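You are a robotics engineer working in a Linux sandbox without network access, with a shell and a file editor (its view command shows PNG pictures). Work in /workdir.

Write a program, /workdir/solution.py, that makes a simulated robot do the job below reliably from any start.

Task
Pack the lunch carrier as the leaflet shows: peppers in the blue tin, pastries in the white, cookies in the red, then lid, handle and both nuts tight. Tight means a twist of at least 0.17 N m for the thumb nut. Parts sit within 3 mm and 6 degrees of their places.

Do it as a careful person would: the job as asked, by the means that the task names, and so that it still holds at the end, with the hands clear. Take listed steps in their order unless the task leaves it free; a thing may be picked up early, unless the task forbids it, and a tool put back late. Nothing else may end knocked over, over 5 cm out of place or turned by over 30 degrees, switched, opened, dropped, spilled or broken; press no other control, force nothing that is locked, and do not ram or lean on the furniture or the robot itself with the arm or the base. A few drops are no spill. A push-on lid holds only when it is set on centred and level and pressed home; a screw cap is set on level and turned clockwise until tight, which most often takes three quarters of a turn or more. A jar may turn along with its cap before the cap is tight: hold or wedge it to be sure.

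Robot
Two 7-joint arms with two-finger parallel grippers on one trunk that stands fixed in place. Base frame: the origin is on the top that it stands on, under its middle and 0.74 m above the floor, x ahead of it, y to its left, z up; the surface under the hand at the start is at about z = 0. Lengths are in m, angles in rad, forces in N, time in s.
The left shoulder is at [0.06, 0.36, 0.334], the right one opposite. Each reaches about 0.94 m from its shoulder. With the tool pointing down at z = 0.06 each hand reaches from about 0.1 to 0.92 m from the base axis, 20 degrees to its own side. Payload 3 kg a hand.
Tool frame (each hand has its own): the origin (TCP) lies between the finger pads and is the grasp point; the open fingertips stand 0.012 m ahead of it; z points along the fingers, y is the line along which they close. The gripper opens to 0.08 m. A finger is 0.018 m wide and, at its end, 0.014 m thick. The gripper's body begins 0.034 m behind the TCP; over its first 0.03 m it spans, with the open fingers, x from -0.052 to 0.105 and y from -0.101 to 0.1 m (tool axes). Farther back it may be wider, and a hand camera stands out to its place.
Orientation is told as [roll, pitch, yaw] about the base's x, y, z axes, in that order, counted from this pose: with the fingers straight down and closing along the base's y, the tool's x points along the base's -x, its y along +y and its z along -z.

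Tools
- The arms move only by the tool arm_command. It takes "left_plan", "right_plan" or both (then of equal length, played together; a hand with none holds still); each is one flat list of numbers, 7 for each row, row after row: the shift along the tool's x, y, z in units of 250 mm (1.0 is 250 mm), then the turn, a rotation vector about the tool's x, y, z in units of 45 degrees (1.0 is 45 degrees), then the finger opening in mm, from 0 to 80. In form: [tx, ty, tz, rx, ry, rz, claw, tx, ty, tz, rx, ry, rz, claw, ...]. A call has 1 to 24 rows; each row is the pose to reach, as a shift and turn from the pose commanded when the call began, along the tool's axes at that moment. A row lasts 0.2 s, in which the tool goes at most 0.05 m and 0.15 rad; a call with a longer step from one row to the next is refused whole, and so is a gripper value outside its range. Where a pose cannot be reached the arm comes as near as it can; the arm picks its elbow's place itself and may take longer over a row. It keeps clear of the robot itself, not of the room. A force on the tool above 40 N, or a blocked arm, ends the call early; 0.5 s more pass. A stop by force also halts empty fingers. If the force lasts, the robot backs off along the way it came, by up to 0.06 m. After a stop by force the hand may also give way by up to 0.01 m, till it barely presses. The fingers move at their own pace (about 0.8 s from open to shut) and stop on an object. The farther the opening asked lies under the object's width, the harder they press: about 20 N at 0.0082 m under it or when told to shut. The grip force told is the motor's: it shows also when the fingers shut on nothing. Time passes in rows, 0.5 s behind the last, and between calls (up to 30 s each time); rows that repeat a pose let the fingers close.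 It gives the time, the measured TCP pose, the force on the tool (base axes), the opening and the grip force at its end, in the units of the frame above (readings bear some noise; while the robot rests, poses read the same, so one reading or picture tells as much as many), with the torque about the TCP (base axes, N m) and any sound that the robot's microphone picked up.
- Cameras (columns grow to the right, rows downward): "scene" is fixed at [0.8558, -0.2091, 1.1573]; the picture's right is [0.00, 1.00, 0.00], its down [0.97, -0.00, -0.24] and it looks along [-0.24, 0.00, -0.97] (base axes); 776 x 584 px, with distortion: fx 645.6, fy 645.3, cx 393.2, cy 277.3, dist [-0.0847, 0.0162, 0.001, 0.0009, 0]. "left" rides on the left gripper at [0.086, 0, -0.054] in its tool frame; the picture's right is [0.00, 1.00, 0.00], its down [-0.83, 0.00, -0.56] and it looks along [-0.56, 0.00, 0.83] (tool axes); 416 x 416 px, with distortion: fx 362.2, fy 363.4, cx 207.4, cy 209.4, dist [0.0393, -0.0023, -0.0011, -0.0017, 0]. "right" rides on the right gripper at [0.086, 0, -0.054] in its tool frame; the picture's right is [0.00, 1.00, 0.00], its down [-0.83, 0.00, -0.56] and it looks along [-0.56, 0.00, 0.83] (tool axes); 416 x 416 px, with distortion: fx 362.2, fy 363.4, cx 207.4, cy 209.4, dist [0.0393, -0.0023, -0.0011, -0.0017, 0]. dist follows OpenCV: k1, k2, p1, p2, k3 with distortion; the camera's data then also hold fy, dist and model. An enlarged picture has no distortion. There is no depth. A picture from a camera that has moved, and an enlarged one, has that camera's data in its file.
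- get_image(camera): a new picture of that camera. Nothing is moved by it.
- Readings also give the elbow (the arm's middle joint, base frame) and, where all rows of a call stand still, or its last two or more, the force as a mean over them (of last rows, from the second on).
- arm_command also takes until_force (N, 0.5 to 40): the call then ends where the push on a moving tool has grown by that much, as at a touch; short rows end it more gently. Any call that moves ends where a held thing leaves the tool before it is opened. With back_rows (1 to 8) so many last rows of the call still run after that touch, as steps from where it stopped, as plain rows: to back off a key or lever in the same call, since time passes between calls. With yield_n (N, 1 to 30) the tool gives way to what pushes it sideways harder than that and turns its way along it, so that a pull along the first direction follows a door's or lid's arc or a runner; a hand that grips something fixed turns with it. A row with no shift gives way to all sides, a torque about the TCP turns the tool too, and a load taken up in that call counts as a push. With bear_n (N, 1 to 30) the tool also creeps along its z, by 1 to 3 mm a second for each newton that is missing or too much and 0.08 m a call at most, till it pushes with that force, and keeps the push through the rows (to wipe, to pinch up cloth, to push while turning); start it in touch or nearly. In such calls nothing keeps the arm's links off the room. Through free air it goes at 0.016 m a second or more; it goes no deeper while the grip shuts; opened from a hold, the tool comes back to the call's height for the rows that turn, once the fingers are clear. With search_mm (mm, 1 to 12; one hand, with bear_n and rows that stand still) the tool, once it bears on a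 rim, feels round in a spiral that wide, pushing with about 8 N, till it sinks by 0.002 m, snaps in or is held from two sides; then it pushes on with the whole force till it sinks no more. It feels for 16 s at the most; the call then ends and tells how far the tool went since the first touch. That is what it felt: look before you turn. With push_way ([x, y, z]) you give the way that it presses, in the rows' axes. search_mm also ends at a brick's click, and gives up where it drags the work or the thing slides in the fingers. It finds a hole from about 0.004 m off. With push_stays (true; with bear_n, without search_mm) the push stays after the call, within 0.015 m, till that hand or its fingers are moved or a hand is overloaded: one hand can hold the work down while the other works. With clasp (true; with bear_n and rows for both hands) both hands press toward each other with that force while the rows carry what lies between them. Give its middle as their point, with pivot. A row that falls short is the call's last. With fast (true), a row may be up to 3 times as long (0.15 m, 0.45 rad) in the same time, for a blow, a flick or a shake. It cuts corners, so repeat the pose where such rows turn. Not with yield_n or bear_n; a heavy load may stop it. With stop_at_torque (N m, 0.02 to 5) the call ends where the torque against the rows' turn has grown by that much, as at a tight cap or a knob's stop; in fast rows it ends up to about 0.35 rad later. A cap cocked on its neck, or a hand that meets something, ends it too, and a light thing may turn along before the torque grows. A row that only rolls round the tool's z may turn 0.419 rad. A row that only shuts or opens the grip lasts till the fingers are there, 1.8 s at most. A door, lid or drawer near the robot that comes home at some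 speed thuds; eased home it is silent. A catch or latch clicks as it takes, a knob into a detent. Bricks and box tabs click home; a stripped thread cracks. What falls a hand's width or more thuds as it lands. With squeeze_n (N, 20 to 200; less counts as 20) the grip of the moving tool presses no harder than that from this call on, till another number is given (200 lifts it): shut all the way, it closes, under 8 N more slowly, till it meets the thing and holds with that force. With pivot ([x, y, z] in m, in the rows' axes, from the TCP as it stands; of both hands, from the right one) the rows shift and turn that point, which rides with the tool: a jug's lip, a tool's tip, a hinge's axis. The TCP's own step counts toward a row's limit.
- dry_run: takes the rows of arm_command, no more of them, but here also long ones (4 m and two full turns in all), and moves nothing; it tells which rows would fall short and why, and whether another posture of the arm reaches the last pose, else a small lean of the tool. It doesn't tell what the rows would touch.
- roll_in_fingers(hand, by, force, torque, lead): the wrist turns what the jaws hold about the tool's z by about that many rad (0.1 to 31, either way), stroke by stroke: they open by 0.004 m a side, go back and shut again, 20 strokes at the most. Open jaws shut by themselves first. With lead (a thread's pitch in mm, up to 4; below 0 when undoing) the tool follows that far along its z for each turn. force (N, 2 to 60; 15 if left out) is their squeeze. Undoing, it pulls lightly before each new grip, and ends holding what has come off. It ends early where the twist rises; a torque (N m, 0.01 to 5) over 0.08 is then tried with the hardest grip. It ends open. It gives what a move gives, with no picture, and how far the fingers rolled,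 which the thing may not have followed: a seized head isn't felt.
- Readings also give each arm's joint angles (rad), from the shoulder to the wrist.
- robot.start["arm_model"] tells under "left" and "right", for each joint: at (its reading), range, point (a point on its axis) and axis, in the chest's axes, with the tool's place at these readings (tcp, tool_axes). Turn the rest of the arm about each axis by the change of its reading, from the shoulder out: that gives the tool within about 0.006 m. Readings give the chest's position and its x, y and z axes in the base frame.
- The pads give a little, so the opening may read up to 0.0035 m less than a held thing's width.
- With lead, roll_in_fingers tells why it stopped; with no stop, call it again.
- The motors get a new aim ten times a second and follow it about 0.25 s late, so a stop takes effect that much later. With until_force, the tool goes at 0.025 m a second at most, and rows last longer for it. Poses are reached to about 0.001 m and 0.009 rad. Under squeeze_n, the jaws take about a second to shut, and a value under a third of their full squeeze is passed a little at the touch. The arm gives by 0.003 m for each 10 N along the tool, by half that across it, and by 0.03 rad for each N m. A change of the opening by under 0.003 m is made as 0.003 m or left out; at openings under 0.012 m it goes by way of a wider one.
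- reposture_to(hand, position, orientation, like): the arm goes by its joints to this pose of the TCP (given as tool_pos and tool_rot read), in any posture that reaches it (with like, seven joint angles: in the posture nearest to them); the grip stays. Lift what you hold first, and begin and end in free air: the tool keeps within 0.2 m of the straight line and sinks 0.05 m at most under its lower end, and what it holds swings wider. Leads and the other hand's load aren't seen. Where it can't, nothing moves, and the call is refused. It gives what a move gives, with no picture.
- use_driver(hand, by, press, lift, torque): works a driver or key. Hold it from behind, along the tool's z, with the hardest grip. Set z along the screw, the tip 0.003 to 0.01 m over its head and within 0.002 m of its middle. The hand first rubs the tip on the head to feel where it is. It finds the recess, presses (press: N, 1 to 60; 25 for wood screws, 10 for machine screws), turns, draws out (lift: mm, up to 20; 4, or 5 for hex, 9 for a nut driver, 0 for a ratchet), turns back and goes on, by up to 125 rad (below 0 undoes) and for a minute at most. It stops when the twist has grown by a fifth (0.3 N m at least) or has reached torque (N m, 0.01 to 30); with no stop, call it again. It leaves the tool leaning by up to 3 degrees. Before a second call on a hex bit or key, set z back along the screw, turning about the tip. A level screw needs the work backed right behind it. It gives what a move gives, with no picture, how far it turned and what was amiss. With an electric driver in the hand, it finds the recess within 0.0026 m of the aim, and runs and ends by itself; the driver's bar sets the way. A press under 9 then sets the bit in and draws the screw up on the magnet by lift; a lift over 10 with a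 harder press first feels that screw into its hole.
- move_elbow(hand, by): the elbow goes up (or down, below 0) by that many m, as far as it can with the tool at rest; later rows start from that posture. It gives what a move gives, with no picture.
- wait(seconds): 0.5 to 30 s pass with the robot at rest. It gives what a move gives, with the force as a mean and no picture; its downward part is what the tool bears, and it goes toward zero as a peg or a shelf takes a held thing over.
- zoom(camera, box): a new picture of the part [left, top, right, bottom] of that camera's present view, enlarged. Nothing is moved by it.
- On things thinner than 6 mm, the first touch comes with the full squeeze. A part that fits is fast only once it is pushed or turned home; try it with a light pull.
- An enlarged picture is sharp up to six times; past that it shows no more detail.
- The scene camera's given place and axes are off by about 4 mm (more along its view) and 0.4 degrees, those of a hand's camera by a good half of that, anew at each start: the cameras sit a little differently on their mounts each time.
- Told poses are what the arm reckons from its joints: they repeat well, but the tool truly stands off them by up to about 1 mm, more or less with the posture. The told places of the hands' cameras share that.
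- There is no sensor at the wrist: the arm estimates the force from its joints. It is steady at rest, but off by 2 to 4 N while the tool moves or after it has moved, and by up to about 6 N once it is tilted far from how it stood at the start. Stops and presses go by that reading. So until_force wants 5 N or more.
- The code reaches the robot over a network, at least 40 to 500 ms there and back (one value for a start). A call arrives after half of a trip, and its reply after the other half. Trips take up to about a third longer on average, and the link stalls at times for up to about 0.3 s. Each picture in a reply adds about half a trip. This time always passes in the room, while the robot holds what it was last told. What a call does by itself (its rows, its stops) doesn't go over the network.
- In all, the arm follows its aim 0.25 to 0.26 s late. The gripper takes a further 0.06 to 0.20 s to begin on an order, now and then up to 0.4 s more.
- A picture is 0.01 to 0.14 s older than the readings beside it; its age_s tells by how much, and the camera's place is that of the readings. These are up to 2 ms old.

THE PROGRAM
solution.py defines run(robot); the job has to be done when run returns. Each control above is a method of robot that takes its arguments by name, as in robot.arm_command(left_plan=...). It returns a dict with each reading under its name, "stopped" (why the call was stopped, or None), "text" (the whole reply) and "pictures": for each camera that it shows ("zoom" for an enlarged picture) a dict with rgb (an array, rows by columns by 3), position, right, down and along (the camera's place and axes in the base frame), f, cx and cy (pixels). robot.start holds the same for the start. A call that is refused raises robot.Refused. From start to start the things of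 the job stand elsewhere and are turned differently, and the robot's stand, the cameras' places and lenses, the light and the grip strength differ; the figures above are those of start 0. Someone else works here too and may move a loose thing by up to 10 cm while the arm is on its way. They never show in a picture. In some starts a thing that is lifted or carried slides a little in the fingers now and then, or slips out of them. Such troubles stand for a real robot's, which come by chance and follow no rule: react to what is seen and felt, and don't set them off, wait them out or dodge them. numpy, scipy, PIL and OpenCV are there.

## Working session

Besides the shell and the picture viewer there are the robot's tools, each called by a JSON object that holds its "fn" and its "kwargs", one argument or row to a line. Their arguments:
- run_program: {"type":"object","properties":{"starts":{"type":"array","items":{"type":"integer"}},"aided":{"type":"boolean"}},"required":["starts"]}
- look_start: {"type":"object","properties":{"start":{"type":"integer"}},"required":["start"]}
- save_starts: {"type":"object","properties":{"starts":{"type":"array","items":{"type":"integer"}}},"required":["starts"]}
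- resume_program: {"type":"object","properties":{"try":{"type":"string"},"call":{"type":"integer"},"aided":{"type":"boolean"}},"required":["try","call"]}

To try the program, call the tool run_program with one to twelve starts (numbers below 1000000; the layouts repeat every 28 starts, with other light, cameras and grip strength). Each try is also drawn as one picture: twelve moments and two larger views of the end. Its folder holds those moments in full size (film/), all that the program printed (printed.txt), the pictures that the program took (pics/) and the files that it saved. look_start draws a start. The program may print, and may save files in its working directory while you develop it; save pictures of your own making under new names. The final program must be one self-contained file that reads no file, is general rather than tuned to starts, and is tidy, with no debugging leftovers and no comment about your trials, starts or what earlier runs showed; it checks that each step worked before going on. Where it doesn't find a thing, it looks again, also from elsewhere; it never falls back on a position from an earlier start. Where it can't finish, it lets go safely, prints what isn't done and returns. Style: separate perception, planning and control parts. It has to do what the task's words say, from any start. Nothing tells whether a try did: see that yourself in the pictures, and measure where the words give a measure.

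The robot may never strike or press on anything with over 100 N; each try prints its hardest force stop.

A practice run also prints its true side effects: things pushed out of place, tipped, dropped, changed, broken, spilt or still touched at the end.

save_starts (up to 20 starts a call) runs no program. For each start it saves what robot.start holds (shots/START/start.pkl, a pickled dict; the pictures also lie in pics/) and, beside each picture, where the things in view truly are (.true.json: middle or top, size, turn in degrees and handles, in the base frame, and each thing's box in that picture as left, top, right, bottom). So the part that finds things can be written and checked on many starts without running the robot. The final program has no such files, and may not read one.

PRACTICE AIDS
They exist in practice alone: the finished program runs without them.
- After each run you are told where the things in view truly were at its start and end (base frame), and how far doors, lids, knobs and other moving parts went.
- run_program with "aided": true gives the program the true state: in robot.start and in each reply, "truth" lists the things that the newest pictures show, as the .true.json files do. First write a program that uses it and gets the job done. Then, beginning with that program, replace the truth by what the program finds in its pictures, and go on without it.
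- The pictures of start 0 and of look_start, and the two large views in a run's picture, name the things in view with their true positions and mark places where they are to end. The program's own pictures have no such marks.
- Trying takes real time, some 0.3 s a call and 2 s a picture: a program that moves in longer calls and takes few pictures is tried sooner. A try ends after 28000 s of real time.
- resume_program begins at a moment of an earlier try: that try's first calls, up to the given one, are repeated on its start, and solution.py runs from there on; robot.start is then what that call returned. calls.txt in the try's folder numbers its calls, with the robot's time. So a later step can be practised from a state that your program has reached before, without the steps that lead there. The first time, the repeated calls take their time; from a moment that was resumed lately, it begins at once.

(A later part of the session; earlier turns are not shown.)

```bash
cd /workdir; cat src/f_job.py
```

```text
# ======================================================================================================
# The job
# ======================================================================================================

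ATTEMPTS = 7
SKEWS = np.array([0, 0, 2.5, -2.5, 0]) * DEG  # a part's yaw in the fingers is what the cameras measure worst
ALLOWED_SHIFT, ALLOWED_TURN = 3 * MM, 6 * DEG
MOST_STROKES = 8
LAST_LEG = 30 * DEG  # of a tightening stroke, so that the nut's width is felt at three different turns of its flats


class Packer(Crew):
    """The steps of the leaflet."""

    def __init__(self, robot):
        super().__init__(robot)
        self.troubles = (Mishap, robot.Refused, ValueError, IndexError)  # the last two: a plan or fit with no solution

    def fetch(self, place):
        """Take up a part for a place, standing it up first if it has fallen over. Returns the arm that holds it."""
        inspected = set()
        for _ in range(8):
            spare = [body for body in self.table.loose if body.kind == place.kind]
            if not spare:
                raise Mishap(f'no {place.kind} is to be seen')
            lodged = [body for body in spare if self.table.lodges(body)]
            body = min(lodged or spare, key=lambda body: body.pose.tilt + np.linalg.norm(body.centre - self.table.frame.centre))
            if (lodged or body.pose.tilt > 3 * DEG or body.quality < CERTAIN) and body not in inspected:
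                self.inspect(body)
                inspected.add(body)
            grips = righting_grips(body) if body.fallen else usual_grips(body.kind)
            way = self.choose(body, grips, place.poses(self.table), drop=0.0 if body.fallen else place.drop)
            if not way:
                self.rearrange(body, place)
            elif self.pick(body, way):
                return way.arm
        raise Mishap(f'no {place.kind} could be taken up')

    def rearrange(self, body, place):
        """Stand a part on a free spot from which it can reach its place; if the hand can't, move it there as it lies."""
        targets, others = place.poses(self.table), self.table.bodies(but=body)

        def useful(spot):
            moved = body.at(Pose(spot, targets[0].R))
            elsewhere = np.linalg.norm((spot - body.centre)[:2]) > 40 * MM
            return elsewhere and transfers(self.arms, moved, usual_grips(body.kind), targets, others, drop=place.drop)

        spots = free_poses(self.table, body, useful)
        upright = [Pose((*pose.p[:2], MAT_TOP * MM), turn(Z, pose.yaw)) for pose in spots]
        way = self.choose(body, righting_grips(body) if body.fallen else cramped_grips(body), upright)
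        if not way and body.fallen:
            way = self.choose(body, cramped_grips(body), handiest(self.arms, body, spots, others))
        if not way:
            raise Mishap(f'there is no room for the hand at the {body.kind}')
        if self.pick(body, way):
            self.set_down(way.arm, way.target)

    def target(self, arm, place):
        return place.nearest(self.table, arm.transfer.target)

    def over(self, arm, place, height, skew=0.0):
        """The tool pose that holds the load over its place, with its base at a height."""
        target = self.target(arm, place)
        return arm.bringing(target.raised(height - target.p[2]).spun(skew))

    def side_views(self, arm, place):
        """Two pictures of a place from the other hand."""
        return self.watch(arm.other, place.poses(self.table)[0].p + Z * 0.01, 0.11, 2)

    def fill(self, place):
        """Put a piece of food into the topmost tin."""
        arm, tin = self.fetch(place), self.table.top
        self.travel({arm: self.over(arm, place, HOVER), arm.other: self.posts(arm.other)[0]})
        side_view = self.watch(arm.other, (tin.centre + arm.tool.p) / 2, 0.12, 1)
        self.gauge(arm, [arm.look(), *side_view], tin)
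        goal = release_pose(arm, self.target(arm, place), self.table.carrier)
        if arm.feel(goal.raised(HOVER - goal.p[2]), goal):
            raise Mishap(f'the {place.kind} met something on its way into the {tin.kind}')
        arm.leave(arm.transfer.grip.slack)
        self.confirm(place, self.look_in(arm, place.poses(self.table)[0].p, tin))

    def line_up(self, arm, place):
        """Hold the load over its place, and measure how it stands to the part that it must meet."""
        self.travel({arm: self.over(arm, place, HOVER), arm.other: self.posts(arm.other)[0]})
        if place.kind == 'nut':
            views = [arm.look(), *self.watch(arm.other, arm.carried.pose.p - Z * 20 * MM, 50 * MM, 2)]
        else:
            views = self.watch(arm.other, self.table.frame.pose.p + Z * 0.155, 0.105, 2)
        self.gauge(arm, views, place.base(self.table))

    def lower(self, arm, place, skew):
        """Take the load straight down to its place. Returns whether it went all the way."""
        seat = place.height(self.table)
        inside = max(place.entry(self.table) - 10 * MM, seat + 2 * MM)
        blocked = arm.feel(self.over(arm, place, HOVER - 4 * MM, skew), self.over(arm, place, inside, skew),
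                           force=PUSH if place.kind == 'nut' else TOUCH)
        if blocked or self.check_load(arm) > 4 * DEG:
            return False
        arm.feel(arm.aim.raised(seat - 4 * MM - arm.carried.pose.p[2]), force=PUSH)
        return arm.carried.pose.p[2] < seat + 3.5 * MM

    def stack(self, place):
        """Slip a tin, the handle or a nut over the rods, or set the lid on its tin."""
        arm = self.fetch(place)
        for skew in SKEWS:
            self.line_up(arm, place)
            if self.lower(arm, place, skew):
                arm.leave(arm.transfer.grip.wide)
                return self.confirm(place, self.side_views(arm, place))
            arm.clear_off()
        raise Mishap(f'the {place.kind} does not go on')

    def reach_nut(self, nut, place):
        """Bring open fingers down round a nut on its rod. Returns the arm, and its pose in the middle of a stroke."""
        seats = place.poses(self.table)
        way = self.choose(nut, usual_grips('nut'), seats, swings=(-STROKE / 2, STROKE / 2))
        if not way:
            raise Mishap('there is no room for the hand at a nut')
        arm = way.arm
        arm.claw = way.grip.wide
        self.travel({arm: way.release.raised(40 * MM), arm.other: self.posts(arm.other)[0]})
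        views = [arm.look(), *self.watch(arm.other, nut.centre, 50 * MM, 1)]
        fit_well([nut], views, [belief((2.5, 2.5, 3), 0.01)], 4 * MM, self.table.carrier)
        if nut.quality < PRESENT:
            raise Mishap('a nut is not where it was seen')
        middle = way.release.shifted((nut.pose.p - views[0].slip - way.target.p) * (1, 1, 0))
        if arm.feel(middle.raised(25 * MM), middle):
            raise Mishap('the fingers met something on their way down to a nut')
        return arm, middle

    def tighten(self, arm, nut, middle):
        """Turn a nut that is near the handle until the fingers slip on it and it bears the twist that is asked for."""
        for _ in range(MOST_STROKES):
            self.centre_on(arm, nut, middle)
            if arm.stroke(middle, (STROKE - LAST_LEG, LAST_LEG)) and arm.twist(middle) > TIGHT:
                return
        raise Mishap('a nut does not get tight')

    def screw(self, side, tight):
        """Run a nut down its thread until it nearly touches the handle, and tighten it if asked to."""
        place = Place('nut', (side * ROD_X, 0, SEATS['nut']), (0, np.pi))
        nut = min((body for body in self.table.carrier if body.kind == 'nut'), key=lambda body: place.error(self.table, body))
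        arm, middle = self.reach_nut(nut, place)
        lead = STROKE / (2 * np.pi) * PITCH * MM
        for number in range(int(np.ceil((nut.pose.p[2] - (SEATS['nut'] + 0.8) * MM) / lead))):
            if number % 4 == 1:
                self.centre_on(arm, nut, middle)
            arm.stroke(middle)
            nut.pose = nut.pose.raised(-lead)
        if tight:
            self.tighten(arm, nut, middle)
        arm.leave(OFF_NUT)
        nut.pose = self.check(place, self.side_views(arm, place), known=nut).pose

    def check(self, place, views, known=None):
        """Check in some pictures that a part sits in its place, and return it. It may be known as packed already."""
        base = place.base(self.table)
        support = base.at(base.pose) if place.on_tin else self.table.whole(base, but=known)
        scenery = [body for body in self.table.carrier if body is not base and place.on_tin]
        part, seen = fit_placed(Body(place.kind, place.poses(self.table)[0]), support, views, scenery)
        self.track(base, seen, views, [part, *scenery])
        shift, angle = place.error(self.table, part)
        present = shows(part, views, [seen, *scenery]) and turned_right(part, views, [seen, *scenery])
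        if not present or shift > ALLOWED_SHIFT or angle > ALLOWED_TURN:
            raise Mishap(f'the {place.kind} does not sit in its place')
        loose_fit = place.kind in FOODS
        return part.at(part.pose.levelled(place.height(self.table)) if loose_fit else place.nearest(self.table, part.pose))

    def confirm(self, place, views):
        """Note a part as packed, if the pictures show it in its place."""
        self.table.carrier.append(self.check(place, views))

    def take_stock(self):
        """Free the hands after a mishap, and find everything anew."""
        self.free_hands()
        self.survey()

    def sits(self, place, views):
        try:
            self.confirm(place, views)
        except Mishap:
            return False
        return True

    def seek(self, places):
        """Returns whether a part has come to rest in one of the places.

        If not, and a part is unaccounted for, look for it on the carrier, along the way it was carried, and round about.
        """
        kind, middle = places[0].kind, places[0].poses(self.table)[0].p + Z * 0.02
        views = self.look_round(middle, 0.3)
        if any(self.sits(place, views) for place in places):
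            return True
        for spot in (middle, *self.trail, *self.table.frame.pose(circle(90, 0, count=4))):
            if self.table.lacks(kind):
                found = self.table.locate_part(views if spot is middle else self.look_round(spot, 0.3), kind, spot)
                self.table.loose += filter(None, [found])
        return False

    def pack(self, places, again):
        """Fill the first free one of some places, unless an earlier attempt turns out to have filled one."""
        places = [place for place in places if not place.taken(self.table)]
        if not (again and self.seek(places)):
            (self.fill if places[0].kind in FOODS else self.stack)(places[0])

    def steps(self):
        """The whole job as named steps. Each is told whether it is being tried again.

        The handle rocks on the lid's knob, so both nuts are run down before either is tightened.
        """
        steps = [(f'packing a {place.kind}', partial(self.pack, places)) for places in leaflet_order() for place in places]
        return steps + [('running the second nut down', lambda again: self.screw(1, tight=False)),
                        ('tightening the first nut', lambda again: self.screw(-1, tight=True)),
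                        ('tightening the second nut', lambda again: self.screw(1, tight=True))]

    def persist(self, name, step):
        """Do a step, trying again after mishaps. Returns whether it worked."""
        self.tried = []
        for attempt in range(ATTEMPTS):
            try:
                if attempt or not self.table.carrier:
                    self.take_stock()
                step(attempt > 0)
                return True
            except self.troubles as trouble:
                print(f'While {name}: {trouble}.')
        return False

    def retire(self):
        """Let go of everything and take both hands away from the table."""
        try:
            self.free_hands()
            self.travel({arm: arm.parking for arm in self.arms})
        except self.troubles as trouble:
            print(f'While taking the hands away: {trouble}.')


def run(robot):
    packer = Packer(robot)
    steps = packer.steps()
    while steps and packer.persist(*steps[0]):
        steps.pop(0)
    packer.retire()
    print('Not done: ' + ', '.join(name for name, _ in steps) + '.' if steps else 'The carrier is packed.')
```

```bash
cd /workdir; cat src/d_plan.py
```

```text
# ======================================================================================================
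# Planning: routes and viewpoints
# ======================================================================================================

ROW_SHIFT, ROW_TURN, ROW_ROLL = 0.045, 0.135, 0.4  # the most that a row may do
HEADROOM = 15 * MM
SECOND_CHOICE = 8.0  # the charge, comparable to seconds, for using the arm that is less well placed
HIDDEN = 12.0  # that for a viewpoint with something in its line of sight


def attitude(heading, lean=0.0):
    """Tool axes for a hand whose camera faces along the heading; a positive lean swings the camera up."""
    return turn(Z, heading) @ turn(Y, lean) @ DOWN


def heading_of(tool):
    return Pose(R=tool.R @ DOWN).yaw


def eye_pose(target, distance, heading, slant):
    """The tool pose from which the camera looks at the target, by `slant` off the vertical."""
    axes = attitude(heading, CAMERA_TILT - slant)
    return Pose(target - distance * axes @ CAMERA.R[:, 2] - axes @ CAMERA_AT, axes)


def duration(start, goal):
    """About how many seconds an arm takes from one posture to another."""
    return 0.2 * max(np.linalg.norm(goal.tool.p - start.tool.p) / ROW_SHIFT, abs(goal.joints[6] - start.joints[6]) / ROW_TURN)


def straight(start, *goals, pace=1.0):
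    """Rows along straight lines through the goals."""
    route = []
    for goal in goals:
        distance, angle = start.gap(goal)
        count = int(max(distance / ROW_SHIFT, angle / ROW_TURN) / pace) + 1
        route += [start.toward(goal, (k + 1) / count) for k in range(count)]
        start = goal
    return route


def sweep(start, goal, swing, count):
    """Poses from the start to the goal, with the heading swung by the given angle on the way."""
    unswung = goal.turned(turn(Z, -swing))
    return [start.toward(unswung, share).turned(turn(Z, swing * share)) for share in np.linspace(0, 1, count + 1)]


def transit(arm, goal, terrain):
    """Rows that take an arm from its last aim to the goal: over the terrain and no higher, and within easy reach."""
    start, swing = arm.aim, arm.swing(goal)
    distance, angle = start.gap(goal.turned(turn(Z, -swing)))
    poses = sweep(start, goal, swing, int(max(distance / 0.02, (angle + abs(swing)) / 0.12)) + 1)
    poses[1:-1] = [arm.posture(pose).eased for pose in poses[1:-1]]
    needed = np.array([pose.p[2] + max(0, HEADROOM - terrain.gap(arm.hull(pose))) for pose in poses])
    needed = np.maximum(needed, np.maximum(np.r_[needed[1:], 0], np.r_[0, needed[:-1]]) - 5 * MM)
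    apart = np.abs(np.arange(len(poses))[:, None] - np.arange(len(poses)))
    needed = (needed - apart * 0.025).max(1)
    heights = np.minimum(np.maximum.accumulate(needed), np.maximum.accumulate(needed[::-1])[::-1])
    raised = [Pose((*pose.p[:2], height), pose.R) for pose, height in zip(poses, heights)]
    raised[1:-1] = [arm.posture(pose).eased for pose in raised[1:-1]]
    route, fine = [start], straight(start, *raised, goal, pace=0.2)
    for pose, following in zip(fine, fine[1:]):
        distance, angle = route[-1].gap(following)
        if distance > ROW_SHIFT or angle > ROW_TURN:
            route.append(pose)
    return route[1:] + [goal]


def viewpoints(arms, bodies, target, distance, slant, headings, offsets=(0,)):
    """Poses that look at a target from some offsets of one of the headings (in degrees), and the arm to take them.

    The easiest series is chosen, and begins at its nearer end. The first arm is preferred.
    """
    terrain, options = Terrain(bodies, 15 * MM), []
    for arm, heading in itertools.product(arms, headings):
        postures = [arm.posture(eye_pose(target, distance, (heading + offset) * DEG, slant * DEG)) for offset in offsets]
        cost = SECOND_CHOICE * arms.index(arm)
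        for posture in postures:
            sight = np.linspace(target, posture.tool(CAMERA_AT), 20)[6:]
            cost += posture.strain + terrain.cost(arm.hull(posture.tool)) + HIDDEN * (terrain.gap(sight) < -20 * MM)
        for series in (postures, postures[::-1]):
            way = sum(map(duration, [arm.posture(arm.tool)] + series, series))
            options.append((cost + way, arm, [posture.tool for posture in series]))
    return min(options, key=lambda option: option[0])[1:]


# ======================================================================================================
# Planning: the places on the carrier, and grips
# ======================================================================================================

SEATS = {'blue tin': 4.3, 'white tin': 54.2, 'red tin': 92.2, 'lid': 122.0, 'handle': 148.0, 'nut': 151.8}
THREAD_START, PITCH = 158.0, 1.0
QUADRANTS = [(22.7, 22.7), (-22.7, -22.7), (-22.7, 22.7), (22.7, -22.7)]
FILLINGS = {  # each tin's food, and the places in it
    'blue tin': ('pepper', QUADRANTS),
    'white tin': ('pastry', [(27.7, 0), (-27.7, 0)]),
    'red tin': ('cookie', QUADRANTS),
}
HEADINGS = np.arange(0, 360, 15) * DEG
FOOD_YAWS = np.array([0, -10, 10, -20, 20, -30, 30]) * DEG
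FOOD_DROP = 24 * MM  # the most that food may fall into its place, where the fingers can't follow it down
NUT_YAWS = np.array([0, 180, -25, 25, 155, 205]) * DEG
STROKE = 110 * DEG  # how far the fingers can turn a nut beside the handle


@dataclass(eq=False)
class Place:
    """Where a part belongs, in millimetres over the frame or over the topmost tin, and its possible yaws there."""
    kind: str
    spot: tuple
    yaws: tuple
    on_tin: bool = False

    @property
    def drop(self):
        return FOOD_DROP if self.kind in FOODS else 0.0

    def base(self, table):
        return table.top if self.on_tin else table.frame

    def poses(self, table):
        return [self.base(table).pose @ Pose(np.array(self.spot) * MM, turn(Z, yaw)) for yaw in self.yaws]

    def height(self, table):
        return self.poses(table)[0].p[2]

    def entry(self, table):
        """The height of the part's base at which it meets the rods, or the lid its tin."""
        if self.kind == 'lid':
            return self.height(table) + TIN_FOOT * MM
        return (ROD_TOP - TIN_HEIGHT.get(self.kind, LUG_BOTTOM) + LUG_BOTTOM) * MM

    def taken(self, table):
        return any(body.kind == self.kind and self.error(table, body)[0] < 15 * MM for body in table.carrier)

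    def nearest(self, table, pose):
        return min(self.poses(table), key=lambda target: target.gap(pose)[1])

    def error(self, table, body):
        """How far a body is from this place, and by what angle."""
        target = self.nearest(table, body.pose)
        angle = body.pose.tilt if body.shape.round else target.gap(body.pose)[1]
        return np.linalg.norm(target(body.shape.centre) - body.centre), angle


def leaflet_order():
    """All places, in the order in which the leaflet fills them, and grouped by the kind of part.

    A food's x points to the middle of its tin. A nut's place is where it stops on its rod before it is turned.
    """
    both_ways, groups = (0, np.pi), []
    for tin, (food, spots) in FILLINGS.items():
        groups.append([Place(tin, (0, 0, SEATS[tin]), both_ways)])
        groups.append([Place(food, (x, y, TIN_FLOOR), bearing((-x, -y)) + FOOD_YAWS, on_tin=True) for x, y in spots])
    groups.append([Place('lid', (0, 0, SEATS['lid'] - SEATS['red tin']), HEADINGS, on_tin=True)])
    groups.append([Place('handle', (0, 0, SEATS['handle']), both_ways)])
    return groups + [[Place('nut', (side * ROD_X, 0, THREAD_START), NUT_YAWS) for side in SIDES]]


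@dataclass
class Hold:
    """How a part is held, in millimetres and degrees."""
    width: float
    claw: float  # the opening to ask for; food is soft or brittle, and is barely squeezed
    height: float  # of the TCP over the part's base
    inset: float = 0.0  # of the TCP toward the tin's middle, so that the fingertips clear its wall
    lean: float = 0.0  # of the hand toward the tin's middle, so that it clears the rods


HOLDS = {
    'pepper': Hold(39, 35, 33, 6.2, 13), 'pastry': Hold(50, 47, 21, 7, 6), 'cookie': Hold(40, 36, 16.5, 6, 6),
    'nut': Hold(24.6, 0, 15.5), 'lid': Hold(25.4, 0, 28.5), 'handle': Hold(15.5, 0, 36.2),
    **{name: Hold(8, 0, height - 5) for name, height in TIN_HEIGHT.items()},
}


@dataclass
class Grip:
    """The tool's pose in a part's frame, the part's width there, and how much less this grip is liked."""
    pose: Pose
    width: float
    cost: float = 0.0
    play: float = 13 * MM

    @property
    def wide(self):
        """The opening on the way to the part."""
        return min(self.width + self.play, 80 * MM)

    @property
    def slack(self):
        """The opening that just lets go of the part."""
        return self.width + 2.7 * MM


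def usual_grips(kind):
    """The grips by which a part is put into the carrier; for round parts, those at one heading."""
    hold = HOLDS[kind]
    point, width = Z * hold.height * MM, hold.width * MM
    if kind in TIN_HEIGHT:
        wall = (TIN_INSIDE + TIN_OUTSIDE) / 2 * MM * Y
        return [Grip(Pose(point + side * wall + Z * abs(lean) / 16 * MM, attitude(heading, lean * DEG)), width, abs(lean) / 3)
                for lean in (0, -16, 16, -30, 30) for side in SIDES for heading in (0, np.pi)]
    if kind == 'handle':
        return [Grip(Pose(point, turn(X, roll * DEG) @ attitude(heading)), width, abs(roll) / 8)
                for roll in (0, -12, 12, -24, 24) for heading in (0, np.pi)]
    if kind in FOODS:
        point, lean = point + X * hold.inset * MM, hold.lean * DEG
        return [Grip(Pose(point, attitude(heading, sign * lean)), width, flipped + cramped, play * MM)
                for heading, sign, flipped in ((0, 1, 0), (np.pi, -1, 2)) for play, cramped in ((13, 0), (4, 9))]
    return [Grip(Pose(point, DOWN), width)]


def righting_grips(body, offsets=((0, 0), (3, 3), (6, 7))):
    """Grips that close along the level axis about which a fallen part must turn to stand.

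    The offsets move the grip toward the part's top and away from the table.
    """
    height, width = (24, 72) if body.kind == 'handle' else (HOLDS[body.kind].height * 0.73, HOLDS[body.kind].width)
    up = body.pose.R.T @ Z
    away = turn(Z, np.sign(up[1]) * np.pi / 2 if body.kind == 'handle' else bearing(up))
    leans = np.arange(0, body.pose.tilt + 2 * DEG, 4 * DEG)
    return [Grip(Pose(away @ (raised, 0, height + along) * MM, away @ turn(Y, lean) @ turn(Z, flip) @ DOWN),
                 width * MM, raised / 4)
            for lean, flip, (along, raised) in itertools.product(leans, (0, np.pi), offsets)]


def cramped_grips(body):
    """Slanted, shallow and narrow variants of the plain grips, good enough to move a part out of a tight corner."""
    if body.fallen:
        plain = sorted(righting_grips(body, [(2, 3.5)]), key=lambda grip: (body.pose.R @ grip.pose.R)[2, 2])[:2]
    elif body.kind in TIN_HEIGHT:
        plain = [Grip(Pose(R=turn(Z, angle * DEG)) @ grip.pose, grip.width, abs(angle) / 30)
                 for grip in usual_grips(body.kind)[:4] for angle in (0, -45, 45)]
    else:
        hold = HOLDS[body.kind]
        plain = [Grip(Pose(Z * hold.height * MM, attitude(heading)), hold.width * MM)
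                 for heading in (0, np.pi)[:1 if body.shape.round else 2]]
    variants = itertools.product(plain, (0, -16, 16, -32, 32), (0, -4, 4), (0, 3, 5.8), (13, 5))
    return [Grip(grip.pose @ Pose(np.array([aside, 0, -back]) * MM, turn(Y, lean * DEG)), grip.width,
                 grip.cost + abs(lean) / 16 + abs(aside) / 4 + back + (13 - play) / 4, play * MM)
            for grip, lean, aside, back, play in variants]


class Room:
    """Judges how much room the hand has among some bodies when it comes straight down."""
    MARGINS, COSTS, CLEARANCE = (7 * MM, 4 * MM, 2 * MM), (0.0, 1.5, 5.0), 1.2 * MM

    def __init__(self, bodies):
        self.terrains = [Terrain(bodies, margin) for margin in self.MARGINS]
        self.rough = Terrain(bodies, 12 * MM)

    def cost(self, points):
        """Nothing for ample room, more for less, and infinity where the points don't fit."""
        fits = (cost for cost, terrain in zip(self.COSTS, self.terrains) if terrain.gap(points) > self.CLEARANCE)
        return next(fits, np.inf)

    def effort(self, arm, posture, swings=()):
        """The charge for the arm's links and joints as it comes down to a posture, and swings the hand there."""
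        passed = [posture.tool.raised(0.09), *(posture.tool.spun(swing) for swing in swings)]
        return self.rough.cost(posture.skin) + max(posture.strain, *(arm.posture(tool).strain for tool in passed))

    def rise(self, points):
        """How far the points must rise to fit."""
        return max(0.0, self.CLEARANCE - self.terrains[-1].gap(points))


@dataclass
class Transfer:
    """One way to move a part: with which arm and grip, from where, and to where."""
    arm: object
    grip: Grip
    origin: Pose
    target: Pose

    @property
    def pick(self):
        return self.origin @ self.grip.pose

    @property
    def release(self):
        return self.target @ self.grip.pose


def transfers(arms, body, grips, targets, others, tried=(), drop=0.0, swings=()):
    """The ways to bring a body to a target, or to at most `drop` over it, that leave room for the hand. Best first.

    At the target, the hand must be able to turn by the swings, and should not hide the part from the other hand's camera.
    Ways like those that have been tried are liked less.
    """
    room, own = Room(others), Room([body])
    origins = [body.pose.spun(angle) for angle in HEADINGS] if body.shape.round and not body.fallen else [body.pose]

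    def worn(arm, tool):
        return 4.0 * sum(way.arm is arm and all(np.less(tool.gap(pose), (15 * MM, 25 * DEG)))
                         for way in tried for pose in (way.pick, way.release))

    def picks(arm, grip):
        now = arm.posture(arm.tool)
        for origin in origins:
            tool = origin @ grip.pose
            hand = tool(hand_skin(grip.wide))
            cost = SECOND_CHOICE * arms.index(arm) + grip.cost + room.cost(hand) + own.cost(hand)
            if cost < np.inf:
                posture = arm.posture(tool)
                yield cost + worn(arm, tool) + room.effort(arm, posture) + duration(now, posture), origin, posture

    def releases(arm, grip):
        for number, target in enumerate(targets):
            tool = target @ grip.pose
            hand = tool(hand_skin(grip.slack if drop else grip.wide))
            rise = room.rise(hand)
            if rise <= drop:
                posture = arm.posture(tool.raised(rise))
                cost = room.cost(hand + Z * (rise + 1e-4)) + rise / (4 * MM) + (0.4 * number if drop else 0)
                hiding = max(0.0, arm.sign * (target.p - tool.p)[1] - 20 * MM) / (4 * MM)
                yield cost + hiding + worn(arm, tool) + room.effort(arm, posture, swings), target, posture

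    def possible(options):
        return [option for option in options if option[0] < np.inf]

    starts = [(arm, grip, possible(picks(arm, grip))) for arm in arms for grip in grips]
    starts = sorted((start for start in starts if start[2]), key=lambda start: min(option[0] for option in start[2]))
    whole = ((arm, grip, firsts, possible(releases(arm, grip))) for arm, grip, firsts in starts)
    ways = [(first + second + duration(start, end), Transfer(arm, grip, origin, target))
            for arm, grip, firsts, seconds in itertools.islice((entry for entry in whole if entry[3]), 24)
            for (first, origin, start), (second, target, end) in itertools.product(firsts, seconds)]
    return [way for _, way in sorted(ways, key=lambda entry: entry[0])]


def handiest(arms, body, poses, others):
    """Of some poses in which a fallen part might be laid down, those from which it can best be stood up."""
    room = Room(others)
    grips = [grip for grip in righting_grips(body)
             if (poses[0] @ grip.pose)(hand_skin(grip.wide))[:, 2].min() > (MAT_TOP + 2) * MM]
    grips = sorted(grips, key=lambda grip: grip.pose.R[2, 2])[:10]

    def cost(arm, pose, grip):
        tool = pose @ grip.pose
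        hand = grip.cost + room.cost(tool(hand_skin(grip.wide)))
        return hand + room.effort(arm, arm.posture(tool)) if hand < np.inf else hand

    costs = np.array([min(cost(arm, pose, grip) for arm in arms for grip in grips) for pose in poses])
    return [pose for pose, cost in zip(poses, costs) if cost < costs.min() + 3]


def release_pose(arm, target, carrier):
    """The tool pose at which to let go of food: as deep as the opened fingers fit, if need be a little off the wall."""
    terrain, options = Terrain(carrier, 1.5 * MM), []
    for inward in (0, 0.6 * MM, 1.2 * MM):
        tool = arm.bringing(target @ Pose(X * inward))
        rise = max(0, -terrain.gap(tool(hand_skin(arm.transfer.grip.slack)))) + Room.CLEARANCE
        options.append((rise + 4 * inward, tool.raised(rise)))
    return min(options, key=lambda option: option[0])[1]


def free_poses(table, body, useful=None):
    """Poses in which a part may be put down on a mat, upright or fallen as it is now, with nothing near it.

    The spots are preferred that pass a test of being useful, are roomy, far from tall things, and near the part.
    """
    radius = body.shape.radius + 5 * MM
    spots = np.vstack([mat.pose(corners(*(np.linspace(-reach, reach, 7) for reach in
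                                          (mat.shape.solids[0].points.max(0)[:2] - radius) / MM), (MAT_TOP,)))
                       for mat in table.mats])
    skins = np.vstack([other.skin[::5] for other in table.bodies(but=body) if other not in table.mats])
    room, off_tall, off_body = (np.linalg.norm(spots[:, None, :2] - points[:, :2], axis=2).min(1)
                                for points in (skins, skins[skins[:, 2] > 0.1], body.centre[None]))
    merit = np.minimum(room, radius + 60 * MM) + 0.3 * np.minimum(off_tall, 0.18) - 0.12 * np.abs(off_body - 0.1)
    spots = [spots[k] for k in np.argsort(-merit) if room[k] > radius + 15 * MM]
    spots = useful and list(itertools.islice(filter(useful, spots), 6)) or spots[:6]
    return [at_rest(body.at(Pose(spot, turn(Z, yaw) @ body.pose.R)), table.mats).pose
            for spot in spots for yaw in HEADINGS[::2]]


def return_pose(arm, table):
    """Where to put an arm's load down again: where it came from, unless a free spot is much easier for the hand."""
    room, part = Room(table.bodies()), arm.load.at(arm.transfer.origin)

    def cost(target):
        tool = arm.bringing(target)
        hand = room.cost(tool(hand_skin(arm.transfer.grip.wide)) + Z * 2 * MM)
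        return hand + room.effort(arm, arm.posture(tool)) + (0 if target is part.pose else SECOND_CHOICE)

    return min(([] if table.lodges(part) else [part.pose]) + free_poses(table, part), key=cost)
```

```bash
cd /workdir; cat dev/food.py; cat dev/wrap.py
```

```text
"""food.py regex : where each piece of food ended, by the program's own check and by the truth"""
import sys,re,glob,numpy as np,ast
rows=[]
for d in sorted(glob.glob('runs/0*')):
    if not re.search(sys.argv[1],d): continue
    try: L=open(d+'/log.txt').read().splitlines()
    except: continue
    T={}
    for l in open(d+'/truth.txt'):
        a,b,c=l.split(' ',2); T[int(a)]=c
    for i,l in enumerate(L):
        m=re.search(r"\[ *(\d+).*gauge -> load in tool \[(.*?)\]",l)
        if not m: continue
        g=re.search(r"gauge \| (pepper|pastry|cookie) p=\[(.*?)\].*?\| (.*?) p=\[(.*?)\] yaw=(\S+).*slips (\[\[.*?\]\])",L[i-1])
        if not g: continue
        mv=[x for x in L[i+1:i+6] if 'until_force' in x]
        c=[x for x in L[i+1:i+14] if re.search('fit_placed|check [|]',x)]
        if not c or not mv or any('MISHAP in fill' in x for x in L[i+1:i+4]): continue
        arm,z,h=re.search(r"\} (.) \[.*? (\S+) *\] h(\S+)",mv[-1]).groups()
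        k=re.search(r"\[ *(\d+).*?\| \w+ p=\[(.*?)\].*?\| .*? p=\[(.*?)\] yaw=(\S+)",c[0])
        def rel(p,t,yaw,kind):
            a=np.radians(yaw); d=p[:2]-t[:2]; r=np.array([np.cos(a)*d[0]+np.sin(a)*d[1],-np.sin(a)*d[0]+np.cos(a)*d[1]])
            nom=np.array([27.7*np.sign(r[0]),0]) if kind=='pastry' else 22.7*np.sign(r)
            u=nom/np.linalg.norm(nom); e=r-nom
            return -e@u, u[0]*e[1]-u[1]*e[0]
        p,t=np.array(k[2].split(),float),np.array(k[3].split(),float)
        own=rel(p,t,float(k[4]),g[1]); tr=(np.nan,np.nan)
        for n in range(int(k[1]),int(k[1])-4,-1):
            if n in T:
                items=ast.literal_eval(T[n]); f=[x for x in items if g[1] in x[0] and np.linalg.norm(np.array(x[1][:2])*1000-p[:2])<8]; tin=[x for x in items if g[3].split()[0] in x[0] and 'tin' in x[0]]
                if f and tin: tr=rel(np.array(f[0][1])*1000,np.array(tin[0][1])*1000,float(k[4]),g[1]); break
        load=np.array(m[2].split(),float); sl=np.array(ast.literal_eval(g[6]))
        hh={'pepper':33,'pastry':21,'cookie':16.5}[g[1]]
        rows.append((d[5:],g[1],arm,float(z)-t[2]-6-hh,own,tr,np.linalg.norm(sl[0]-sl[1])))
for r in rows:
    if 'all' in sys.argv or np.hypot(*r[4])>1.8 or np.hypot(*r[5])>2.1: print('%s %s %s rise %.0f own in %.1f tan %.1f | true in %.1f tan %.1f | slip %.1f'%(r[0],r[1],r[2],r[3],*r[4],*r[5],r[6]))
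for kind in ('pepper','pastry','cookie'):
    o=np.array([r[4] for r in rows if r[1]==kind]); t=np.array([r[5] for r in rows if r[1]==kind]); ri=np.array([r[3] for r in rows if r[1]==kind])
    print(kind,len(o),'own mean',o.mean(0).round(2),'sd',o.std(0).round(2),'true mean',np.nanmean(t,0).round(2),'sd',np.nanstd(t,0).round(2),'own-true sd',np.nanstd(o-t,0).round(2),'rise pct',np.percentile(ri,[10,50,75,90,100]).round(0))


# ---------------------------------------------------------------- development wrapper
import base64, pickle, time, sys, traceback
np.set_printoptions(precision=2, suppress=True, linewidth=200)
CALLS, CLOCK, SHOT, LAST = [0], [0.0], [0], []
def fmt(b): return f"{b.kind} p={np.round(b.pose.p*1000,2)} yaw={b.pose.yaw/DEG:.1f} tilt={b.pose.tilt/DEG:.1f} q={b.quality:.2f}"
LOG, TRUTH, JOINTS = open('log.txt', 'w'), open('truth.txt', 'w'), open('joints.txt', 'w')
def log(*a): print(f'[{CALLS[0]:4d} {CLOCK[0]:6.1f}]', *a, file=LOG, flush=True)
def say(*a): log(*a); print(f'[{CALLS[0]} {CLOCK[0]:.0f}]', *a)
def draw(view, bodies, scenery=(), k=2):
    im = cv2.resize(np.ascontiguousarray(view.rgb[:, :, ::-1]), None, fx=k, fy=k, interpolation=cv2.INTER_CUBIC)
    for b in bodies:
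        P, N = contours(view, b, blinds_of([o for o in (*bodies, *scenery) if o is not b]))
        for u in (view.project(P) if len(P) else ()):
            cv2.circle(im, tuple(np.round(((u + 0.5) * k - 0.5) * 16).astype(int)), 14, (0, 255, 0), -1, cv2.LINE_AA, 4)
    return im
class Spy:
    def __init__(self, robot, start): self._r, self.start, self.Refused = robot, start, robot.Refused
    def __getattr__(self, name):
        def call(**kw):
            r = getattr(self._r, name)(**kw)
            CALLS[0] += 1; CLOCK[0] = r.get('time_s', CLOCK[0])
            if name in ('get_image', 'zoom') and r.get('truth'):
                print(CALLS[0], kw.get('camera'), repr([(t['name'], t.get('centre'), t.get('yaw'), t.get('tilt'), t.get('foot_top_z'), {k: v for k, v in t.items() if k not in ('name', 'centre', 'yaw', 'tilt', 'foot_top_z', 'size', 'box')}) for t in r['truth']]), file=TRUTH, flush=True)
            if 'left_joint angles' in r: print(CALLS[0], r['left_joint angles'], r['right_joint angles'], file=JOINTS, flush=True)
            if name == 'dry_run':
                if 'fall short' in r['text']: log('   dry', list(kw), r['text'][:160].replace('\n', ' '))
            elif name == 'move_elbow': log('    elbow', kw['hand'], np.array(r[kw['hand'] + '_joint angles']), r['stopped'] or '', [l for l in r['text'].splitlines() if 'leant' in l] or '')
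            elif name not in ('get_image', 'zoom'):
                sides = LAST[:] = [s for s in ('left', 'right') if f'{s}_plan' in kw or kw.get('hand') == s] or LAST
                extra = [l for l in r['text'].splitlines() if not l.startswith(('left_', 'right_', 'chest', 'time')) and 'joints allow' not in l]
                log('   ', name[:3], {k: len(v) // 7 if 'plan' in k else v for k, v in kw.items()},
                    *[f"{s[0]} {np.array(r[s + '_tool_pos']) * 1000} h{r[s + '_tool_rot'][2] / DEG:.1f} F{np.array(r[s + '_ft_force'])} Tz{r[s + '_ft_torque'][2]} w{r[s + '_gripper_width'] * 1000:.1f}/{r[s + '_gripper_force']}" for s in sides],
                    (r['stopped'] or '')[-110:], ' '.join(extra)[:200] if not r['stopped'] or len(extra) > 1 else '')
            return r
        return call
def plain(b): return (b.kind, b.pose.p.tolist(), b.pose.R.tolist())
def unplain(t): return Body(t[0], Pose(t[1], t[2]), 0.8)
def plainview(v):
    return dict(png=cv2.imencode('.png', np.ascontiguousarray(v.rgb))[1], told=(v.told.p, v.told.R), mount=(v.mount.p, v.mount.R), focal=v.focal, middle=v.middle, lens=v.lens,
                blinds=[((FINGER + HAND).index(s), p.p, p.R, m) for s, p, m in v.blinds])
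def shown(caller, before, bodies, views, scenery, extra='', **dump):
    SHOT[0] += 1
    log(f' fit{SHOT[0]:03d}', caller, '|', ' | '.join(f'{fmt(b)} d={(b.centre - a.centre) / MM} r={turn_vector(b.pose.R @ a.pose.R.T) / DEG}' for a, b in zip(before, bodies)),
        'slips', [np.round(v.slip / MM, 1).tolist() for v in views], extra)
    cv2.imwrite(f'fit{SHOT[0]:03d}_{caller}.jpg', np.hstack([cv2.resize(draw(v, bodies, scenery), (832, 832)) for v in views]), [cv2.IMWRITE_JPEG_QUALITY, 88])
    pickle.dump(dict(dump, bodies=[plain(b) for b in before], after=[plain(b) for b in bodies], views=[plainview(v) for v in views], scenery=[plain(b) for b in scenery]), open(f'fit{SHOT[0]:03d}_{caller}.pkl', 'wb'))
_fit_well, _refit = fit_well, refit
def fit_well(bodies, views, beliefs, reach=4 * MM, scenery=(), calibrate=False):
    before, t = [b.at(b.pose) for b in bodies], time.process_time()
    _fit_well(bodies, views, beliefs, reach, scenery, calibrate)
    extra = f'paint {paint_match(bodies[0], views, scenery):.2f} cpu {time.process_time() - t:.1f}' + (f' mount {views[0].mount.p / MM} {turn_vector(views[0].mount.R) / DEG}' if calibrate else '')
    shown(sys._getframe(1).f_code.co_name, before, bodies, views, scenery, extra, beliefs=beliefs, reach=reach)
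def refit(body, views, mats, scenery=(), reach=6 * MM, least_paint=0.0):
    out = _refit(body, views, mats, scenery, reach, least_paint)
    if sys._getframe(1).f_code.co_name == 'pick': shown('pick', [body], [out], views, scenery, mats=mats and [plain(b) for b in mats])
    return out
def traced(cls, name, describe=lambda *a: ''):
    inner = getattr(cls, name)
    def outer(self, *a, **k):
        log(name, *[x.kind if hasattr(x, 'kind') else x.side if hasattr(x, 'side') else '' for x in a])
        t = time.process_time()
        try: out = inner(self, *a, **k)
        except Mishap as m:
            if not getattr(m, 'told', 0): log('MISHAP in', name, m); m.told = 1
            raise
        except (ValueError, IndexError) as m:
            if not getattr(m, 'told', 0): log('MISHAP BUG', traceback.format_exc()); m.told = 1
            raise
        text = describe(self, out, *a)
        if text: log(name, '->', text, f'cpu {time.process_time() - t:.1f}')
        return out
    setattr(cls, name, outer)
def way_text(self, w, *a):
    if not w: return 'none'
    return f'{w.arm.side} pick {w.pick.p / MM} h{heading_of(w.pick) / DEG:.0f} lean {angle_between(w.pick.R[:, 2], -Z) / DEG:.0f} release {w.release.p / MM} h{heading_of(w.release) / DEG:.0f} lean {angle_between(w.release.R[:, 2], -Z) / DEG:.0f} gripcost {w.grip.cost}'
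traced(Crew, 'choose', way_text)
traced(Crew, 'survey', lambda self, out: '\n' + '\n'.join(fmt(b) for b in self.table.bodies()))
traced(Crew, 'inspect', lambda self, out, body: fmt(body))
traced(Crew, 'pick', lambda self, out, *a: str(out))
traced(Crew, 'set_down')
traced(Packer, 'seek', lambda self, out, *a: str(out))
_locate_part = Table.locate_part
def locate_part(self, views, kind, spot, but=None):
    t, out = time.process_time(), _locate_part(self, views, kind, spot, but)
    shown('locate', [out] if out else [], [out] if out else [], views, self.bodies(but), f'{kind} at {spot / MM} lodges {out and self.lodges(out)} cpu {time.process_time() - t:.0f}', kind=kind, spot=spot)
    return out
Table.locate_part = locate_part
traced(Crew, 'gauge', lambda self, out, arm, *a: f'load in tool {arm.load.pose.p / MM} nominal {arm.transfer.grip.pose.inverse().p / MM} rot {turn_vector(arm.load.pose.R @ arm.transfer.grip.pose.R) / DEG}')
traced(Packer, 'confirm', lambda self, out, place, *a: f'rel {place.base(self.table).pose.inverse()(self.table.carrier[-1].pose.p) / MM} want {place.spot} error {place.error(self.table, self.table.carrier[-1])[0] / MM:.1f} mm {place.error(self.table, self.table.carrier[-1])[1] / DEG:.1f} deg')
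for _n in ('fetch', 'rearrange', 'fill', 'stack', 'tighten', 'screw', 'take_stock', 'retire'):
    if hasattr(Packer, _n): traced(Packer, _n)
_play = play
def play(routes, **options):
    plans = {arm: arm.plan(route[:ROWS_PER_CALL]) for arm, route in routes.items()}
    ends = {arm: ([p for p in route[:ROWS_PER_CALL] if isinstance(p, Pose)] or [None])[-1] for arm, route in routes.items()}
    stopped = _play(routes, **options)
    for arm, end in ends.items():
        if end and not stopped and not arm.is_at(end, 4 * MM, 2 * DEG):
            log('STALL', arm.side, 'want', end.p / MM, f'h{heading_of(end) / DEG:.0f}', 'gap', arm.tool.gap(end)[0] / MM, arm.tool.gap(end)[1] / DEG, arm.joints, arm.other.joints,
                arm.robot.dry_run(**{f'{arm.side}_plan': np.ravel(arm.plan(straight(arm.aim, end)[:24])).tolist()})['text'][:400])
    return stopped
traced(Arm, 'twist', lambda self, out, *a: f'{out:.2f}')
def checkpoint(self):
    st = self.left.robot.start
    state = dict(calls=CALLS[0], shot=SHOT[0], table={k: [plain(b) for b in getattr(self.table, k)] for k in ('fixtures', 'loose', 'carrier')},
                 arms={a.side: (a.mount.p.tolist(), a.mount.R.tolist(), float(a.claw)) for a in self.arms},
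                 start={'chest position': list(st['chest position']), 'arm_model': st['arm_model'],
                        'lens': {s: {k: st['pictures'][s][k] for k in ('f', 'cx', 'cy')} for s in ('left', 'right')}})
    open(f'state{INDEX[0]:02d}.txt', 'w').write(repr(dict(state, index=INDEX[0])))
_persist, _steps, INDEX = Packer.persist, Packer.steps, [0]
def persist(self, name, step):
    if not self.table.carrier:
        try: self.take_stock()
        except Mishap as m: log('first survey failed', m)
    INDEX[0] += 1
    if self.table.carrier and not any(a.load for a in self.arms): checkpoint(self)
    log('=====', INDEX[0], name)
    if INDEX[0] >= STOP_AT: raise SystemExit
    done = _persist(self, name, step)
    log('done' if done else 'FAILED', name)
    return done
Packer.persist = persist
_run = run
def run(robot):
    start = dict(robot.start)
    if STATE:
        if 'left_joint angles' not in start: start = dict(robot.wait(seconds=0.5)); STATE['calls'] += 1
        CALLS[0], SHOT[0] = STATE['calls'], STATE['shot']
        start.update({k: v for k, v in STATE['start'].items() if k != 'lens'})
        start['pictures'] = {s: dict(v, rgb=np.zeros((416, 416, 3))) for s, v in STATE['start']['lens'].items()}
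        def steps(self):
            for k, v in STATE['table'].items(): setattr(self.table, k, [unplain(t) for t in v])
            for a in self.arms:
                p, R, a.claw = STATE['arms'][a.side]; a.mount = Pose(p, R)
            INDEX[0] = STATE.get('index', len(self.table.carrier)) - 1
            return _steps(self)[INDEX[0]:]
        Packer.steps = steps
    try: _run(Spy(robot, start))
    except SystemExit: say('stopped as asked')
    except Exception: log(traceback.format_exc()); print(traceback.format_exc()[-300:])
    say('end')
```

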